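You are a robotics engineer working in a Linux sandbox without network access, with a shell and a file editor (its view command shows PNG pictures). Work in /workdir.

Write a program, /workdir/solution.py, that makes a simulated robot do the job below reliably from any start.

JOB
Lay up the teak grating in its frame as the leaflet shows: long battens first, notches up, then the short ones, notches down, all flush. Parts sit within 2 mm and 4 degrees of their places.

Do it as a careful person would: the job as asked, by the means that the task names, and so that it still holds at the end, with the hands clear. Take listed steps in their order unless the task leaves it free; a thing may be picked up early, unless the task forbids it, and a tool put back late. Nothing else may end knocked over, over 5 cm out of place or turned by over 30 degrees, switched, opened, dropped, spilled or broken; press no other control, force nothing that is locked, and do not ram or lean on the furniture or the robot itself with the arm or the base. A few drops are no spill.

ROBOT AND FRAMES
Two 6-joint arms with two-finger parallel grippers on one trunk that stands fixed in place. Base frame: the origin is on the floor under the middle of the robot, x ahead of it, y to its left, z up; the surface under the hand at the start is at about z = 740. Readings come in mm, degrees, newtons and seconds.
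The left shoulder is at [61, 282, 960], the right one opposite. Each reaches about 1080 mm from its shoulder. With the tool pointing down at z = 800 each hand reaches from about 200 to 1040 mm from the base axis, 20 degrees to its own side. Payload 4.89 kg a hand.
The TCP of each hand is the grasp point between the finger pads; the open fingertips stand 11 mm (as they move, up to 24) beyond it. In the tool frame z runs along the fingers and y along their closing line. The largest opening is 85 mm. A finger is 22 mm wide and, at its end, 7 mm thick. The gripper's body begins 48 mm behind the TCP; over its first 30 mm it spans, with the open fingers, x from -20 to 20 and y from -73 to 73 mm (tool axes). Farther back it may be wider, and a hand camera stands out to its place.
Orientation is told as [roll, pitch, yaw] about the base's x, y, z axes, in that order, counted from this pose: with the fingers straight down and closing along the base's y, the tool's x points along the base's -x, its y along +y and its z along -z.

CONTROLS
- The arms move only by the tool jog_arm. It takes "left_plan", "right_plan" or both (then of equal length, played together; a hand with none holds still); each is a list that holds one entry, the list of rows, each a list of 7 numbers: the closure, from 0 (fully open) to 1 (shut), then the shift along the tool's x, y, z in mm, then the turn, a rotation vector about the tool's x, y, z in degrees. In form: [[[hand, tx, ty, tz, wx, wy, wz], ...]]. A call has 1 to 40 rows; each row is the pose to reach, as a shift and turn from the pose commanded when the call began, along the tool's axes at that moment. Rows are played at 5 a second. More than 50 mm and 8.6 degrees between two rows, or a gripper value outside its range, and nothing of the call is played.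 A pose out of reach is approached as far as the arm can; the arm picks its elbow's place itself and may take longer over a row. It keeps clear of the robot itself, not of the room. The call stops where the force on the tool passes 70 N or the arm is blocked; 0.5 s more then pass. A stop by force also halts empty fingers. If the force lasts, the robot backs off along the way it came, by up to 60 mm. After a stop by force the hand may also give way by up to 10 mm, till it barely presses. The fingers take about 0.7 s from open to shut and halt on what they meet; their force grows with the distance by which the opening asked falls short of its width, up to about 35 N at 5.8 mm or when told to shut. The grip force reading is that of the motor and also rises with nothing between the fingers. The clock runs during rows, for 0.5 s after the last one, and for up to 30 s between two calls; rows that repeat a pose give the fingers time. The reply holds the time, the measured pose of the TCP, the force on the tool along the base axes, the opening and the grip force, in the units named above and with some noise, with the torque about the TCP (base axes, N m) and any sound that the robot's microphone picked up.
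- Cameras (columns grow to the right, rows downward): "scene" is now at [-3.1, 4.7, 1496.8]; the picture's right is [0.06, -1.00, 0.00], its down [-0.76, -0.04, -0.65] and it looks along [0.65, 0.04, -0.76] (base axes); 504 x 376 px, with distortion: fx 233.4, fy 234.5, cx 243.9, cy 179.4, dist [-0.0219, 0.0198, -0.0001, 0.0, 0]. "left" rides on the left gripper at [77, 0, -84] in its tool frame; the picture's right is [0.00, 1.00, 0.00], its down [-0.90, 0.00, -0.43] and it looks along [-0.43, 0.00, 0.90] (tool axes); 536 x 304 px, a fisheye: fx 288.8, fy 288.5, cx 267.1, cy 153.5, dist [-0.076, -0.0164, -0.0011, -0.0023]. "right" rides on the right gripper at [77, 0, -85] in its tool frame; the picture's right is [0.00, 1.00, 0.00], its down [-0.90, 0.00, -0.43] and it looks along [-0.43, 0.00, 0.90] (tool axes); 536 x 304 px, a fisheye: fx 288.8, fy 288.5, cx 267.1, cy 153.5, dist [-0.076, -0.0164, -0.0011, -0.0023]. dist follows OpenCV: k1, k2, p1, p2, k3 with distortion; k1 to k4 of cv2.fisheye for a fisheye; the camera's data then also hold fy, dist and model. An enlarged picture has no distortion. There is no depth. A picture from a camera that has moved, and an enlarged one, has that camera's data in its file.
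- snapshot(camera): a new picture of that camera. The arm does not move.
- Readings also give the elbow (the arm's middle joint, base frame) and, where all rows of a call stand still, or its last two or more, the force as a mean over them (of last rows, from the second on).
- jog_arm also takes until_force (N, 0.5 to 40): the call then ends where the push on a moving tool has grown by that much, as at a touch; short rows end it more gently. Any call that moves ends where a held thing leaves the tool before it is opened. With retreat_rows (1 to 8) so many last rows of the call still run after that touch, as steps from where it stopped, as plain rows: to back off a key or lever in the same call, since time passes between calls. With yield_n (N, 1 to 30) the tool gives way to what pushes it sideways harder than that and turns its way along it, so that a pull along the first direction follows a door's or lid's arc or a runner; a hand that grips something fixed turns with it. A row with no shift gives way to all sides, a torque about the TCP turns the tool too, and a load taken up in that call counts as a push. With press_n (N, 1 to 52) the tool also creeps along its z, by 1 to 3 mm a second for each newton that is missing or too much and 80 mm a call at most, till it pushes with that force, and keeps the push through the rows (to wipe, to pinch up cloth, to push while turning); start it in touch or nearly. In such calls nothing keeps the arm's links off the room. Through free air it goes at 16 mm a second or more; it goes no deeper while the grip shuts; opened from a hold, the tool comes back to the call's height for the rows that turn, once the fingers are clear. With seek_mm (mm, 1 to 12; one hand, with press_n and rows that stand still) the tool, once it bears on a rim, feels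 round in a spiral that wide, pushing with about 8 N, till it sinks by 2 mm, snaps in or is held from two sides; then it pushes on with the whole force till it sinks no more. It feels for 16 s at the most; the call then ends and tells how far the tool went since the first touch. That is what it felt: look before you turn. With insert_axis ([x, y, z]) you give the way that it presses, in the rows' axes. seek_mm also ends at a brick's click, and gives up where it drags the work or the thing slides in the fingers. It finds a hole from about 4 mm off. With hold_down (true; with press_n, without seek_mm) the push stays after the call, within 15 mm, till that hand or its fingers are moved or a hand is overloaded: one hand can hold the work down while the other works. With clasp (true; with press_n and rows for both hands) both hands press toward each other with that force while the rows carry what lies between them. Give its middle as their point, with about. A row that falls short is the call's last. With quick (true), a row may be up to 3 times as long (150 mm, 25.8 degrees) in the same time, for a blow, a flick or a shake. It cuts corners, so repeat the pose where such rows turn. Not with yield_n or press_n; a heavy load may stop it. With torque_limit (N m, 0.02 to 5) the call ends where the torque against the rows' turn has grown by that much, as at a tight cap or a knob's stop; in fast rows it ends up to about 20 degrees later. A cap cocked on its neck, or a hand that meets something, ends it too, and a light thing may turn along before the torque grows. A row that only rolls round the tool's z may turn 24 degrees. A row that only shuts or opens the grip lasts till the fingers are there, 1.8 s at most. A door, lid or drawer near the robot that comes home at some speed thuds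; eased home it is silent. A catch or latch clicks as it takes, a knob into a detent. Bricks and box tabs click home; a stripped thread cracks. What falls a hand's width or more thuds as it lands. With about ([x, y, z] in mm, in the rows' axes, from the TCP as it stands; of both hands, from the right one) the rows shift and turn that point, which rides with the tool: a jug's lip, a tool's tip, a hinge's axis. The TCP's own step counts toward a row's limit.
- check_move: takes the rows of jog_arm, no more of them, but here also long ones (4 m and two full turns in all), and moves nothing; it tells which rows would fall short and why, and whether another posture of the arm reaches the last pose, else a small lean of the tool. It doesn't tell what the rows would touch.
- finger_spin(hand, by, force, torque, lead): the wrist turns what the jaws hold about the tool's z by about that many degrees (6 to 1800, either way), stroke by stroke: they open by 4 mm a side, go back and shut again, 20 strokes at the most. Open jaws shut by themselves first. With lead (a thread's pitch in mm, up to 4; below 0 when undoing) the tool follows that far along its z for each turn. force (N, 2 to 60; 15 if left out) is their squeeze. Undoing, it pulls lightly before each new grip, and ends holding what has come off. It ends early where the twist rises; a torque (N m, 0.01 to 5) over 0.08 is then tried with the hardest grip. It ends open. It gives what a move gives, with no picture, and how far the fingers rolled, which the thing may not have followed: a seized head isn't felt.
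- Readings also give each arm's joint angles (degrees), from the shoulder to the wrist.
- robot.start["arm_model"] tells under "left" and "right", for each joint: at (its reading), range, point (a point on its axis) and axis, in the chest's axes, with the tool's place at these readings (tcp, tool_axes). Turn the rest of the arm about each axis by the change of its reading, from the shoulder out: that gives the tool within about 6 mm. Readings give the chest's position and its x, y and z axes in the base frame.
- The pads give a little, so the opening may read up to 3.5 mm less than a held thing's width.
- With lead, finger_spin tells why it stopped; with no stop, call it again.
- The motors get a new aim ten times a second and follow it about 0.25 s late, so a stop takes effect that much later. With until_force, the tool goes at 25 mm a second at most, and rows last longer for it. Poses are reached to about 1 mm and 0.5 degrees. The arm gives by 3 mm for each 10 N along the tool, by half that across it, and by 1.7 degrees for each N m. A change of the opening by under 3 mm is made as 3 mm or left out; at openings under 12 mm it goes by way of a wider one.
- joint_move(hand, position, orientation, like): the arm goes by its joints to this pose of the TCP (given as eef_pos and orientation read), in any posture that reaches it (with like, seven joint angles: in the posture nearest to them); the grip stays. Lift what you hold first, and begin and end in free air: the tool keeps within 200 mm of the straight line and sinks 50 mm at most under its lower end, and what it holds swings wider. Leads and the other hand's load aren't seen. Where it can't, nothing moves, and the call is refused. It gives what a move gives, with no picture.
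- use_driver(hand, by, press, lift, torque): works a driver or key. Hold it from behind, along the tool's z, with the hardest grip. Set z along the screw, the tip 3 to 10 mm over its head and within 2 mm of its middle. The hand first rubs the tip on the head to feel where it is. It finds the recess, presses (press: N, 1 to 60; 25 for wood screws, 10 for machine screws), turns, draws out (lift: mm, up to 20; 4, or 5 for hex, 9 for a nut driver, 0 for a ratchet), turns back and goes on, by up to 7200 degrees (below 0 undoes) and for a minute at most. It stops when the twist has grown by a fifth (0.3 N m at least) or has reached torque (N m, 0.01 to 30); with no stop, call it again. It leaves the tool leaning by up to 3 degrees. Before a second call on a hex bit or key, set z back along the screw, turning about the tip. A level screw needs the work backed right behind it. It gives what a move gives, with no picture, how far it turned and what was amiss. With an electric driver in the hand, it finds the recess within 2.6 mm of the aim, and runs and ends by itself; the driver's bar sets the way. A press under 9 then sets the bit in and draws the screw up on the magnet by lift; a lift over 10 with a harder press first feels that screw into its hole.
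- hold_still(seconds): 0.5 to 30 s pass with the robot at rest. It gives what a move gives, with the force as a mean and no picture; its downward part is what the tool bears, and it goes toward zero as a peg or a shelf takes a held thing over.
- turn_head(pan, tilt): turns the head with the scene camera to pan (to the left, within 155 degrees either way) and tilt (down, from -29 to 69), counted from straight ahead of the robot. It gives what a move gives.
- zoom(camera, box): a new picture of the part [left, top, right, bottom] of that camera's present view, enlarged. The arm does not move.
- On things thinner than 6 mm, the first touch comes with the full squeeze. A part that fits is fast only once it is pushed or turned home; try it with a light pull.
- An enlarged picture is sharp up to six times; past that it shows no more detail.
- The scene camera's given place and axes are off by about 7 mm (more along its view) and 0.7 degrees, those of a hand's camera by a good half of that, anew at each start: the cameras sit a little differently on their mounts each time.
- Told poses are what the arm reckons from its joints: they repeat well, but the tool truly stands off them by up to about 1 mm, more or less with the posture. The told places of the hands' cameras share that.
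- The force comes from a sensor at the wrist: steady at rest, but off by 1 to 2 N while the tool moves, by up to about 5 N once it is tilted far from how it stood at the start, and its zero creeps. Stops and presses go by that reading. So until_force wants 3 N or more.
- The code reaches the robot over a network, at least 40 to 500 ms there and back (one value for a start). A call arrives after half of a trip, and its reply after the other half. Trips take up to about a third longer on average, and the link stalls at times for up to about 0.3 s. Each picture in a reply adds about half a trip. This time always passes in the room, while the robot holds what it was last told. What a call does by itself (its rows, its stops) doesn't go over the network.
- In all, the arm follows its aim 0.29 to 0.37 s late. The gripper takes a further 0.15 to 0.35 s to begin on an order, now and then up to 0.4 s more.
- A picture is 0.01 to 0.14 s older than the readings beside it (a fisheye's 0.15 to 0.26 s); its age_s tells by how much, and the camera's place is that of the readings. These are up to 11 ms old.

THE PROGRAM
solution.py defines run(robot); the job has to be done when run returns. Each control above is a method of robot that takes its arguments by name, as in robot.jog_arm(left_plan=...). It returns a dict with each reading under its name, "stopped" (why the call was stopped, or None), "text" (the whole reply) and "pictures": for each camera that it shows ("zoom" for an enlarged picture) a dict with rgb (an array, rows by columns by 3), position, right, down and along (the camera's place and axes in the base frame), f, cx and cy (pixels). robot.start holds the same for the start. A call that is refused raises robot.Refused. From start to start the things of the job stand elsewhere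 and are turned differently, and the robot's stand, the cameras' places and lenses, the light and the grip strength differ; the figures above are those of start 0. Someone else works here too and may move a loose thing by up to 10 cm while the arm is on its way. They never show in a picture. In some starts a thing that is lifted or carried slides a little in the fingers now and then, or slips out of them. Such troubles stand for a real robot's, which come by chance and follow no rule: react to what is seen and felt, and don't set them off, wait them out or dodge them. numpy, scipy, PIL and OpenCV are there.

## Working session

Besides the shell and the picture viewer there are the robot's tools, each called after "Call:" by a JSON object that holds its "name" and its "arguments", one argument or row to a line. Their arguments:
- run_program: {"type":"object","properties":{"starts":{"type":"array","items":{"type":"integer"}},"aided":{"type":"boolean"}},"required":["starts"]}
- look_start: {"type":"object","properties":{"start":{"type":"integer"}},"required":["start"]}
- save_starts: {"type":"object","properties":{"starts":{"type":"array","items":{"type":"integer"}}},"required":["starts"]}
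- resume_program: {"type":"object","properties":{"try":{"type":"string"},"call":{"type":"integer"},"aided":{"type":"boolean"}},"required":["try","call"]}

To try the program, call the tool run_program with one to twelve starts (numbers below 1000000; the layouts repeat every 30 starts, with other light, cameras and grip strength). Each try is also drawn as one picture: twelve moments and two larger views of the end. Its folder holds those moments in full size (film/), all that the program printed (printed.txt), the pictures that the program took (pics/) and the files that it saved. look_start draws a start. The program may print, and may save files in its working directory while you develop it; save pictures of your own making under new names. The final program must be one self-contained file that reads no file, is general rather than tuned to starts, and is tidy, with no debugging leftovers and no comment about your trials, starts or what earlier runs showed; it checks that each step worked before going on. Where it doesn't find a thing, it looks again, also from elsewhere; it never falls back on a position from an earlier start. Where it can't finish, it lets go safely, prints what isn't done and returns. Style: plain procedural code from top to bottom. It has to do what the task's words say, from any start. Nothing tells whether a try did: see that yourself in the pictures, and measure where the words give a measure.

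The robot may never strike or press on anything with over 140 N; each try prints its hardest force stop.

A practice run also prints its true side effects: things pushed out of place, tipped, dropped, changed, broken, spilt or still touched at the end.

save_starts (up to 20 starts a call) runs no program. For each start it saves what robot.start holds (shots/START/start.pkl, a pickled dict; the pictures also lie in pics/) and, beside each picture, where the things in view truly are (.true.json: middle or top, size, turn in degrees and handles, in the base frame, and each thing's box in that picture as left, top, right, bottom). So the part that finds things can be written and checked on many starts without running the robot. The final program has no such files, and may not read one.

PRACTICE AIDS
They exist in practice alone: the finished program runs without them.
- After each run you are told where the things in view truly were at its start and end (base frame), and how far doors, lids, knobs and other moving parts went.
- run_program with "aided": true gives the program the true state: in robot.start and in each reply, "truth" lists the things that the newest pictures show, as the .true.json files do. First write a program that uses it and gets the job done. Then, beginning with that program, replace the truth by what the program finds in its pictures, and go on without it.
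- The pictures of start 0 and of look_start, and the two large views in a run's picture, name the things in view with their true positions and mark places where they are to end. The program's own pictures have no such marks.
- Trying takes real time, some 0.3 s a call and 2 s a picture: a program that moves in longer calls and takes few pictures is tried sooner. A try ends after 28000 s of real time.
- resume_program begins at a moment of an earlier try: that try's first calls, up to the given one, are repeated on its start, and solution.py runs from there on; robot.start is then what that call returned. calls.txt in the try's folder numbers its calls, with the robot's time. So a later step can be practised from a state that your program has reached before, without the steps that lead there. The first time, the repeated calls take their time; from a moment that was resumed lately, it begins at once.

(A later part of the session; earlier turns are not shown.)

```bash
cd /workdir && ls -la . parts runs && cat parts/a_geom.py parts/b_vision.py
```

```text
.:
total 10692
drwxr-xr-x  8 agent agent     4096 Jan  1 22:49 .
drwxr-xr-x 22 root  root      4096 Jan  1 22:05 ..
-rw-r--r--  1 agent agent      635 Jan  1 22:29 common.py
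-rw-r--r--  1 agent agent     1042 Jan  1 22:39 dbg.py
-rw-r--r--  1 agent agent     4360 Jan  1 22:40 exp1.py
-rw-r--r--  1 agent agent     5033 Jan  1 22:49 exp2.py
-rw-r--r--  1 agent agent     4162 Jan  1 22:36 geo.py
-rw-r--r--  1 agent agent    29489 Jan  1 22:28 layouts.txt
-rw-r--r--  1 agent agent 10814183 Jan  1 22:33 log004.pkl
-rw-r--r--  1 agent agent      519 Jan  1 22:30 mont.py
drwxr-xr-x  2 agent agent     4096 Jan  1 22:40 parts
drwxr-xr-x  2 agent agent     4096 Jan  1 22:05 pics
drwxr-xr-x  7 agent agent     4096 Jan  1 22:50 runs
drwxr-xr-x 32 agent agent     4096 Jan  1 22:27 shots
-rw-r--r--  1 agent agent    20854 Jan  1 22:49 solution.py
drwxr-xr-x  3 agent agent     4096 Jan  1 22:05 start0
-rw-r--r--  1 agent agent      880 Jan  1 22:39 t1.py
drwxr-xr-x  2 agent agent     4096 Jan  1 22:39 view

parts:
total 28
drwxr-xr-x 2 agent agent 4096 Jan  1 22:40 .
drwxr-xr-x 8 agent agent 4096 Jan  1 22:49 ..
-rw-r--r-- 1 agent agent 5417 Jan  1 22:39 a_geom.py
-rw-r--r-- 1 agent agent 6744 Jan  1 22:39 b_vision.py
-rw-r--r-- 1 agent agent 3660 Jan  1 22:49 d_motion.py

runs:
total 28
drwxr-xr-x 7 agent agent 4096 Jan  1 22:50 .
drwxr-xr-x 8 agent agent 4096 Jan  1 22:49 ..
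drwxr-xr-x 4 agent agent 4096 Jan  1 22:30 003_start0
drwxr-xr-x 4 agent agent 4096 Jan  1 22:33 004_start0
drwxr-xr-x 4 agent agent 4096 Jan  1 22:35 005_start0
drwxr-xr-x 4 agent agent 4096 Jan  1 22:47 006_start0
drwxr-xr-x 4 agent agent 4096 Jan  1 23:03 007_start0
import cv2
import numpy as np
from scipy.ndimage import gaussian_filter1d
from scipy.optimize import least_squares
from scipy.spatial.transform import Rotation

# Measures of the parts, in mm.
SIDE = 16.0
LENGTH = {"long": 248.0, "short": 208.0}
LANES = {"long": (-60.0, -20.0, 20.0, 60.0), "short": (-80.0, -40.0, 0.0, 40.0, 80.0)}
NOTCH = 16.5
FRAME_HALF = (138.0, 118.0)
RAIL = 26.0
FRAME_HEIGHT = 22.0
POCKET = 12.5
MAT = 3.0
TABLE = 740.0

# Measures of the gripper, in mm.
OPENING = 85.0
FINGER_TIP = 24.0
HAND_DOWN = np.diag([-1.0, 1.0, -1.0])


# ---------------------------------------------------------------- poses

def pose(shift=(0, 0, 0), turn=(0, 0, 0)):
    """A 4 x 4 pose from a shift (mm) and a rotation vector (degrees)."""
    m = np.eye(4)
    m[:3, :3] = Rotation.from_rotvec(np.radians(turn)).as_matrix()
    m[:3, 3] = shift
    return m


def parts_of(m):
    """Shift and rotation vector of a pose, as six numbers."""
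    return np.r_[m[:3, 3], np.degrees(Rotation.from_matrix(m[:3, :3]).as_rotvec())]


def inverse(m):
    return np.linalg.inv(m)


def carry(m, points):
    return points @ m[:3, :3].T + m[:3, 3]


def heading(m):
    return np.degrees(np.arctan2(m[1, 0], m[0, 0]))


def wrap(angle, period=360.0):
    return (angle + period / 2) % period - period / 2


def hand_pose(position, yaw=0.0, pitch=0.0, roll=0.0):
    m = pose(position)
    m[:3, :3] = Rotation.from_euler("xyz", [roll, pitch, yaw], degrees=True).as_matrix() @ HAND_DOWN
    return m


# ---------------------------------------------------------------- shapes

def lands(half, notches):
    """The stretches of a bar that are left between its notches."""
    cuts = [-half] + [c + s * NOTCH / 2 for c in notches for s in (-1, 1)] + [half]
    return list(zip(cuts[::2], cuts[1::2]))


def batten_boxes(kind):
    """A batten about its middle, x along it, lying the way up that it is laid."""
    half, h = LENGTH[kind] / 2, SIDE / 2
    back, teeth = ((-h, 0), (0, h)) if kind == "long" else ((0, h), (-h, 0))
    notches = LANES["short" if kind == "long" else "long"]
    boxes = [[(-half, -h, back[0]), (half, h, back[1])]]
    boxes += [[(a, -h, teeth[0]), (b, h, teeth[1])] for a, b in lands(half, notches)]
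    return np.array(boxes, float)


def frame_boxes():
    """The frame about the middle of its top face, x along the long battens."""
    boxes = []
    for axis, kind in enumerate(("long", "short")):
        outer, reach = FRAME_HALF[axis], FRAME_HALF[1 - axis]
        inner = outer - RAIL
        pieces = [((inner + POCKET, outer), (-reach, reach), (-FRAME_HEIGHT, 0)),
                  ((inner, inner + POCKET), (-reach, reach), (-FRAME_HEIGHT, -SIDE))]
        pieces += [((inner, inner + POCKET), span, (-SIDE, 0)) for span in lands(reach, LANES[kind])]
        for across, along, up in pieces:
            for side in (across, (-across[1], -across[0])):
                boxes.append(np.array([side, along, up] if axis == 0 else [along, side, up]).T)
    return np.array(boxes, float)


def gripper_boxes(width):
    """Generous boxes round the fingers and their links, in the tool's axes."""
    tip = FINGER_TIP - 13.0 * (width / OPENING) ** 3
    boxes = []
    for x, y, z in (((-13, 13), (width / 2, width / 2 + 11), (-60, tip + 2)),
                    ((-17, 17), (width / 2, width / 2 + 24), (-60, tip - 18)),
                    ((-23, 23), (width / 2 - 3, 78), (-90, tip - 33))):
        boxes += [np.array([x, y, z]).T, np.array([x, (-y[1], -y[0]), z]).T]
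    return np.array(boxes, float)


def inside(boxes, points):
    return ((points[:, None] >= boxes[:, 0]) & (points[:, None] <= boxes[:, 1])).all(2).any(1)


def make_shape(boxes, step):
    """Boxes, and points along the outer edges of their union with the two faces that meet there."""
    rows, axes = [], np.eye(3)
    for box in boxes:
        for k in range(3):
            i, j = (k + 1) % 3, (k + 2) % 3
            size = box[1, k] - box[0, k]
            for along in np.linspace(box[0, k] + 2, box[1, k] - 2, max(2, int(round(size / step)))):
                for a in (0, 1):
                    for b in (0, 1):
                        point = axes[k] * along + axes[i] * box[a, i] + axes[j] * box[b, j]
                        rows.append([point, axes[k], axes[i] * (2 * a - 1), axes[j] * (2 * b - 1)])
    point, tangent, one, two = np.array(rows).transpose(1, 0, 2)
    keep = np.ones(len(point), bool)
    for a, b in ((1, 1), (1, -1), (-1, 1)):
        keep &= ~inside(boxes, point + 0.1 * (a * one + b * two))
    return {"boxes": boxes, "point": point[keep], "tangent": tangent[keep], "one": one[keep], "two": two[keep]}


SHAPES = {"frame": make_shape(frame_boxes(), 4.0),
          "long": make_shape(batten_boxes("long"), 3.0),
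          "short": make_shape(batten_boxes("short"), 3.0)}


def hidden(eye, points, solids, reach=1.0):
    """Which rays from the eye through the points meet a solid, within `reach` times their length."""
    hit = np.zeros(len(points), bool)
    for boxes, at in solids:
        back = inverse(at)
        start = carry(back, eye)
        ray = carry(back, points) - start
        ray[np.abs(ray) < 1e-9] = 1e-9
        for low, high in boxes:
            a, b = (low - start) / ray, (high - start) / ray
            enter, leave = np.minimum(a, b).max(1), np.maximum(a, b).min(1)
            hit |= (enter <= leave) & (enter < reach) & (leave > 0)
    return hit


# ---------------------------------------------------------------- pictures

def make_view(picture, mount=np.eye(4), solids=()):
    """A picture with its camera's pose, the colour of wood in it, and what of the robot blocks it."""
    told = pose(picture["position"])
    u, _, v = np.linalg.svd(np.array([picture["right"], picture["down"], picture["along"]]).T)
    told[:3, :3] = u @ v
    rgb = picture["rgb"].astype(np.float32)
    soft = cv2.GaussianBlur(rgb, (0, 0), 0.7)
    warmth = (soft[..., 0] - soft[..., 2]) / (soft.sum(2) + 30)
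    return {"picture": picture, "told": told, "at": told @ mount, "rgb": rgb, "solids": list(solids),
            "wood": np.clip((warmth - 0.02) / 0.08, 0, 1), "warmth": warmth}


def project(view, points, at=None):
    """Pixels of points in the base frame, and which of them lie in the picture."""
    picture = view["picture"]
    c = carry(inverse(view["at"] if at is None else at), points)
    depth = np.maximum(c[:, 2], 1e-3)
    xy = c[:, :2] / depth[:, None]
    r = np.maximum(np.hypot(*xy.T), 1e-9)
    k = picture.get("dist")
    if picture.get("model") == "fisheye":
        t = np.arctan(r)
        xy = xy * (t * (1 + k[0] * t ** 2 + k[1] * t ** 4 + k[2] * t ** 6 + k[3] * t ** 8) / r)[:, None]
    elif k is not None:
        xy = xy * (1 + k[0] * r ** 2 + k[1] * r ** 4)[:, None]
    pixels = xy * (picture["f"], picture.get("fy", picture["f"])) + (picture["cx"] - 0.5, picture["cy"] - 0.5)
    height, width = view["wood"].shape
    seen = (c[:, 2] > 10) & (r < 1.8) & ((pixels > 2) & (pixels < (width - 3, height - 3))).all(1)
    return pixels, seen


def sample(image, pixels):
    grid = pixels.reshape(len(pixels), -1, 2).astype(np.float32)
    values = cv2.remap(image, grid[..., 0], grid[..., 1], cv2.INTER_LINEAR, borderMode=cv2.BORDER_REPLICATE)
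    return values.reshape(pixels.shape[:-1] + image.shape[2:])


def visible_edges(view, kind, at, others):
    """The edge points of a part that a view shows; those against a background without wood are its outline."""
    shape, eye = SHAPES[kind], view["at"][:3, 3]
    points = carry(at, shape["point"])
    one, two = shape["one"] @ at[:3, :3].T, shape["two"] @ at[:3, :3].T
    sight = eye - points
    sight /= np.linalg.norm(sight, axis=1)[:, None]
    facing = np.c_[(one * sight).sum(1), (two * sight).sum(1)]
    pixels, seen = project(view, points)
    crease = facing.min(1) > 0
    index = np.flatnonzero(seen & (facing.max(1) > 0) & ~(crease & (facing.min(1) < 0.15)))
    wood = [(shape["boxes"], at)] + list(others)
    lifted = (points + 0.05 * (one + two))[index]
    index = index[~hidden(eye, lifted, wood + view["solids"])]
    points, pixels, sight = points[index], pixels[index], sight[index]
    tangent = shape["tangent"][index] @ at[:3, :3].T
    out = np.cross(tangent, sight)
    out *= (np.sign((out * (one + two)[index]).sum(1)) / np.maximum(np.linalg.norm(out, axis=1), 1e-6))[:, None]
    along = project(view, points + tangent)[0] - pixels
    normal = along[:, ::-1] * (-1, 1) / np.maximum(np.hypot(*along.T), 1e-6)[:, None]
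    scale = ((project(view, points + out)[0] - pixels) * normal).sum(1)
    outline = ~crease[index] & ~hidden(eye, points + 1.5 * out, wood + view["solids"], 5.0)
    return {"local": shape["point"][index], "pixel": pixels, "along": along, "outline": outline,
            "normal": normal * np.sign(scale)[:, None], "scale": np.maximum(np.abs(scale), 1e-3)}


def match_edges(view, kind, at, others, reach):
    """For each visible edge point, the likeliest edge in the picture within `reach` mm of it (nan: none)."""
    edges = visible_edges(view, kind, at, others)
    if reach > 2:
        edges = {key: value[edges["outline"]] for key, value in edges.items()}
    count = len(edges["pixel"])
    if count == 0:
        return dict(edges, found=edges["pixel"], offset=np.zeros(0))
    span = np.maximum(reach * edges["scale"], 1.5)[:, None]
    steps = np.arange(-np.ceil(span.max()) - 3, np.ceil(span.max()) + 3.1, 0.5)
    grid = (edges["pixel"][:, None, None] + steps[:, None, None] * edges["normal"][:, None, None]
            + np.linspace(-1, 1, 3)[:, None] * edges["along"][:, None, None])
    slope = 2 * gaussian_filter1d(sample(view["rgb"], grid).mean(2), 1.4, axis=1, order=1)
    strength = np.where(edges["outline"][:, None], slope[..., 2] - slope[..., 0], np.linalg.norm(slope, axis=2))
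    peak = (strength >= np.roll(strength, 1, 1)) & (strength > np.roll(strength, -1, 1))
    peak &= (np.abs(steps) <= span) & (strength > 4)
    cooling = -gaussian_filter1d(sample(view["warmth"], grid).mean(2), 2.0, axis=1, order=1)
    peak &= ~edges["outline"][:, None] | (cooling > 0.004)
    merit = np.where(peak, np.sqrt(np.abs(strength)) * np.exp(-(steps / span) ** 2), 0)
    rows, best = np.arange(count), merit.argmax(1).clip(1, len(steps) - 2)
    a, b, c = (strength[rows, best + d] for d in (-1, 0, 1))
    shift = steps[best] + 0.25 * (a - c) / np.minimum(a - 2 * b + c, -1e-6)
    shift[merit.max(1) == 0] = np.nan
    return dict(edges, found=edges["pixel"] + shift[:, None] * edges["normal"], offset=shift / edges["scale"])


def edge_errors(view, match, at, camera=None):
    """How far, in pixels, the matched edges lie from those of the part at this pose."""
    pixels = project(view, carry(at, match["local"]), camera)[0]
    return np.nan_to_num(((pixels - match["found"]) * match["normal"]).sum(1))


def agreement(match):
    """The share of a part's visible edge points that the picture bears out."""
    near = np.abs(match["offset"]) < np.maximum(0.5, 0.8 / match["scale"])
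    return near.sum() / max(len(near), 20)


def fit_pose(view, kind, guess, slack, others=(), reaches=(8, 5, 3, 1.6, 1.0)):
    """Fit a part to a view. `slack` tells how far it may lie from the guess in each of its six freedoms."""
    slack, x = np.array(slack, float), np.zeros(6)
    for reach in reaches:
        match = match_edges(view, kind, guess @ pose(x[:3], x[3:]), others, reach)
        if np.isfinite(match["offset"]).sum() < 8:
            break
        spread = np.maximum(0.25 * reach * match["scale"], 0.4)
        for _ in range(5):
            tries = [x] + list(x + 0.01 * np.eye(6))
            errors = np.array([edge_errors(view, match, guess @ pose(t[:3], t[3:])) for t in tries]) / spread
            slope = (errors[1:] - errors[0]).T / 0.01
            weight = 0.3 / (1 + errors[0] ** 2) ** 2 if reach < 2 else 0.3 / (1 + errors[0] ** 2)
            x = x - np.linalg.solve(slope.T @ (weight[:, None] * slope) + np.diag(slack ** -2.0),
                                    slope.T @ (weight * errors[0]) + x / slack ** 2)
    at = guess @ pose(x[:3], x[3:])
    return at, agreement(match_edges(view, kind, at, others, 1.0))
```

```bash
cd /workdir && cat parts/d_motion.py exp2.py dbg.py mont.py
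```

```text
# ---------------------------------------------------------------- moving and looking

def told_pose(reply, hand):
    roll, pitch, yaw = reply[hand + "_orientation"]
    return hand_pose(reply[hand + "_eef_pos"], yaw, pitch, roll)


def angles_of(m):
    return Rotation.from_matrix(m[:3, :3] @ HAND_DOWN).as_euler("xyz", degrees=True)


def play(job, hand, poses, **options):
    """Play one call of poses, and keep track of the pose that the hand is then told to hold."""
    arm = job[hand]
    closure = float(np.clip(1 - arm["opening"] / OPENING, 0, 1))
    rows = [[closure] + parts_of(inverse(arm["aim"]) @ m).tolist() for m in poses]
    reply = job["reply"] = job["robot"].jog_arm(**{hand + "_plan": [rows]}, **options)
    arm["at"] = told_pose(reply, hand)
    miss = parts_of(inverse(poses[-1]) @ arm["at"])
    if reply["stopped"] or np.abs(miss[:3]).max() > 3 or np.abs(miss[3:]).max() > 2:
        arm["aim"] = arm["at"]
    else:
        arm["aim"] = poses[-1] @ pose(0.2 * miss[:3], 0.2 * miss[3:])
    return reply


def move(job, hand, *goals, step=40.0, **options):
    """Go through the goals on straight lines, `step` mm a row. Tells whether nothing stopped the hand."""
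    poses, last = [], job[hand]["aim"]
    for goal in goals:
        a, b = (np.r_[m[:3, 3], angles_of(m)] for m in (last, goal))
        count = int(np.ceil(max(np.linalg.norm((b - a)[:3]) / step, np.linalg.norm((b - a)[3:]) / 8, 0.1)))
        for x in np.linspace(a, b, count + 1)[1:]:
            poses.append(hand_pose(x[:3], x[5], x[4], x[3]))
        last = goal
    poses.append(last)
    for first in range(0, len(poses), 20):
        if play(job, hand, poses[first:first + 20], **options)["stopped"]:
            return False
    return True


def raised(m, height):
    return pose((0, 0, height)) @ m


def grip(job, hand, opening):
    job[hand]["opening"] = opening
    return play(job, hand, [job[hand]["aim"]] * 4)[hand + "_width"]


def look(job, hand):
    """A picture from a hand at rest."""
    arm = job[hand]
    picture = job["robot"].snapshot(camera=hand)["pictures"][hand]
    fingers = (gripper_boxes(job["reply"][hand + "_width"]), arm["at"])
    return make_view(picture, arm["mount"], [fingers])


def calibrate(job, hand, frame):
    """Feel the height of the mat, then find from four sides where the camera sits on the hand."""
    arm, middle = job[hand], frame[:3, 3]
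    arm["opening"] = 24.0
    move(job, hand, hand_pose(middle + (0, 0, 120)), hand_pose(middle + (0, 0, 20)))
    move(job, hand, hand_pose(middle + (0, 0, -15)), step=3, until_force=4)
    top = arm["at"][2, 3] - FINGER_TIP + FRAME_HEIGHT
    move(job, hand, hand_pose(middle + (0, 0, 60)))
    views = []
    for x, y, yaw in ((0, 0, 75), (0, 100, 0), (0, -100, 0), (0, 0, -75)):
        move(job, hand, hand_pose(middle + (x, y, 140), yaw))
        views.append(look(job, hand))
    fits = [fit_pose(view, "frame", frame, (20, 20, 8, 1, 1, 4), reaches=(14, 10, 6, 3, 1.6, 1)) for view in views]
    matches = [match_edges(view, "frame", at, (), 1.0) for view, (at, _) in zip(views, fits)]

    def frame_at(x):
        return pose((x[6], x[7], top), (0, 0, x[8]))

    def errors(x):
        return np.concatenate([edge_errors(view, match, frame_at(x), view["told"] @ pose(x[:3], x[3:6]))
                               for view, match in zip(views, matches)])

    x = least_squares(errors, np.r_[np.zeros(6), fits[0][0][:2, 3], heading(fits[0][0])], loss="soft_l1").x
    arm["mount"], arm["frame"] = pose(x[:3], x[3:6]), frame_at(x)
    print(hand, "mount", np.round(x, 2), round(top, 2), np.round([q for _, q in fits], 2), np.median(np.abs(errors(x))))

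np.set_printoptions(precision=2,suppress=True,linewidth=200)
def show(job,hand,tag,goal,hold):
    r=job['reply'];R=goal[:3,:3].T
    print(f"  {tag:6s}",parts_of(inverse(goal)@job[hand]['at']@hold),'F',np.round(R@r[hand+'_wrist_force'],1),'T',R@r[hand+'_wrist_torque'],r[hand+'_width'],(r['stopped'] or '')[:60])
def place_of(kind,i):
    return pose((0,LANES[kind][i],-8)) if kind=='long' else pose((LANES[kind][i],0,-8),(0,0,90))
def facing(m,yaw):
    return m if abs(wrap(heading(m)-yaw))<=90 else m@pose(turn=(0,0,180))
def run(robot):
    rng=np.random.default_rng(1)
    job={'robot':robot,'reply':robot.start}
    for h in ('left','right'):
        job[h]={'aim':told_pose(robot.start,h),'at':told_pose(robot.start,h),'opening':85.0,'mount':np.eye(4)}
    T=robot.start['truth']
    f=[t for t in T if 'frame' in t['name']][0]
    frame=pose((*f['centre'][:2],765),(0,0,f['yaw']))
    park={'left':hand_pose([500,450,1000]),'right':hand_pose([500,-400,1000])}
    move(job,'left',park['left'])
    calibrate(job,'right',frame); move(job,'right',park['right']); calibrate(job,'left',frame)
    placed=[]
    for hand,kind,off,depth in (('left','long',60,13),('right','short',40,13)):
        arm=job[hand]
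        table=arm['frame'][2,3]-25
        for i,t in enumerate([t for t in T if t['name'].startswith(kind)]):
            want=-90 if kind=='long' else 0
            b=facing(pose((*t['centre'][:2],table+8),(0,0,t['yaw'])),want)
            hold=inverse(hand_pose((-off,0,8-depth+24)))
            arm['opening']=24.0
            up=arm['aim'].copy(); up[2,3]=max(up[2,3],840)
            move(job,hand,up,raised(b@inverse(hold),70),raised(b@inverse(hold),45))
            v=look(job,hand); b,q=fit_pose(v,kind,b,(5,5,.2,.1,.1,2)); print(kind,i,'seen',parts_of(b),round(q,2),t['centre'],t['yaw'])
            move(job,hand,raised(b@inverse(hold),25),b@inverse(hold),step=15)
            grip(job,hand,0)
            move(job,hand,raised(arm['aim'],45),step=15)
            goal=facing(arm['frame']@place_of(kind,i),want)
            move(job,hand,raised(goal@inverse(hold),36))
            for rep in range(2):
                move(job,hand,raised(goal@inverse(hold),24),step=10)
                v=look(job,hand)
                laid=[(SHAPES[k]['boxes'],arm['frame']@m) for k,m in placed]
                b,q=fit_pose(v,kind,arm['at']@hold,(3,1,2,.5,2,1.5),laid+[(SHAPES['frame']['boxes'],arm['frame'])],reaches=(2,1.6,1))
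                fr,q2=fit_pose(v,'frame',arm['frame'],(3,3,1,.3,.3,1),laid+[(SHAPES[kind]['boxes'],b)],reaches=(3,1.6,1))
                print(' in hand',parts_of(inverse(arm['at']@hold)@b),round(q,2),'frame',parts_of(inverse(arm['frame'])@fr),round(q2,2))
                arm['frame']=pose((*fr[:2,3],arm['frame'][2,3]),(0,0,heading(fr)))
                hold=inverse(arm['at'])@b; goal=facing(fr@place_of(kind,i),want)
                e=rng.uniform(-1,1,3)*[.5,.6,.25]*(rep==0); print(' extra',e)
                tgt=goal@pose((e[0],e[1],0),(0,0,e[2]))
                L=LENGTH[kind]
                def P(near,far,dx=0,dy=0,yaw=0):
                    return tgt@pose((dx,dy,(near+far)/2),(0,np.degrees((near-far)/L),yaw))@inverse(hold)
                play(job,hand,[P(25,19,-1)]*3); show(job,hand,'hover',goal,hold)
                far=17
                for k in range(3):
                    n=16; amp=1.5+0.5*k
                    play(job,hand,[P(21,far-4*min(1,(j+1)/n+.25),-1,amp*np.sin(2*np.pi*(j+1)/n)) for j in range(n)]+[P(21,far-5.5,-1)]*2); far-=4
                    show(job,hand,f'far{k}',goal,hold)
                    if abs((goal[:3,:3].T@job['reply'][hand+'_wrist_torque'])[1])<0.12: break
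                near=17
                for k in range(3):
                    n=12; r=0.8+0.4*k
                    play(job,hand,[P(near-3*min(1,(j+1)/n+.25),11.5,r*np.cos(2*np.pi*(j+1)/n),r*np.sin(2*np.pi*(j+1)/n)) for j in range(n)]+[P(near-4.5,11.5)]*2); near-=2
                    show(job,hand,f'near{k}',goal,hold)
                    if abs((goal[:3,:3].T@job['reply'][hand+'_wrist_torque'])[1])<0.12 and job['reply'][hand+'_wrist_force'][2]<2: break
                play(job,hand,[P(10,10)]*2); show(job,hand,'level',goal,hold)
                play(job,hand,[arm['aim']]*8,press_n=8); show(job,hand,'press',goal,hold)
                seat=P(0,0)
                for k in range(4):
                    hgt=arm['at'][2,3]-seat[2,3]
                    if hgt<0.8: break
                    base=seat.copy(); base[2,3]=arm['aim'][2,3]
                    r=[0.8,1.2,1.6,1.2][k]
                    rows=[base@pose((r*np.sin(a),r*np.cos(a),0)) for a in np.linspace(0,2*np.pi,11)]+[base]
                    play(job,hand,rows,press_n=8 if k<2 else 14); show(job,hand,f'wig{k}',goal,hold)
                arm['aim']=arm['at']
            grip(job,hand,24)
            move(job,hand,raised(arm['aim'],60),step=15)
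            placed.append((kind,place_of(kind,i)))
        move(job,hand,raised(arm['aim'],60),park[hand])
    robot.zoom(camera='scene',box=[185,145,275,210])
import json,cv2,numpy as np,glob,pickle
exec(''.join(open(f).read() for f in sorted(glob.glob('parts/[a-z]_*.py'))))
def load(png):
    p=json.load(open(png[:-4]+'.json')); p['rgb']=cv2.imread(png)[...,::-1].copy(); return p
def draw(view,items,sc=2,im=None):
    if im is None: im=cv2.resize(view['picture']['rgb'][...,::-1],None,fx=sc,fy=sc,interpolation=cv2.INTER_CUBIC)
    for kind,at,others in items:
        m=match_edges(view,kind,at,others,1.0)
        for q,o,ol,s in zip(m['pixel'],m['offset'],m['outline'],m['scale']):
            col=(0,0,255) if not abs(o)<max(0.5,0.8/s) else ((0,255,0) if ol else (255,255,0))
            cv2.circle(im,(int((q[0]+.5)*sc*4-2),int((q[1]+.5)*sc*4-2)),4,col,-1,shift=2)
    return im
def drawboxes(view,im,solids,sc=2):
    for boxes,at in solids:
        s=make_shape(boxes,2.0); px,seen=project(view,carry(at,s['point']))
        for q in px[seen]: cv2.circle(im,(int((q[0]+.5)*sc),int((q[1]+.5)*sc)),1,(255,0,255),-1)
    return im
np.set_printoptions(precision=2,suppress=True,linewidth=160)
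import sys,cv2,numpy as np
out=sys.argv[1]; sc=float(sys.argv[2]); ncol=int(sys.argv[3]); ims=[]
for f in sys.argv[4:]:
    im=cv2.imread(f); im=cv2.resize(im,None,fx=sc,fy=sc,interpolation=cv2.INTER_CUBIC)
    cv2.putText(im,f.split('/')[-1],(5,15),0,0.5,(0,255,255),1); ims.append(im)
H=max(i.shape[0] for i in ims);W=max(i.shape[1] for i in ims)
nr=-(-len(ims)//ncol);o=np.zeros((nr*H,ncol*W,3),np.uint8)
for k,i in enumerate(ims): o[k//ncol*H:k//ncol*H+i.shape[0],k%ncol*W:k%ncol*W+i.shape[1]]=i
cv2.imwrite(out,o)
```

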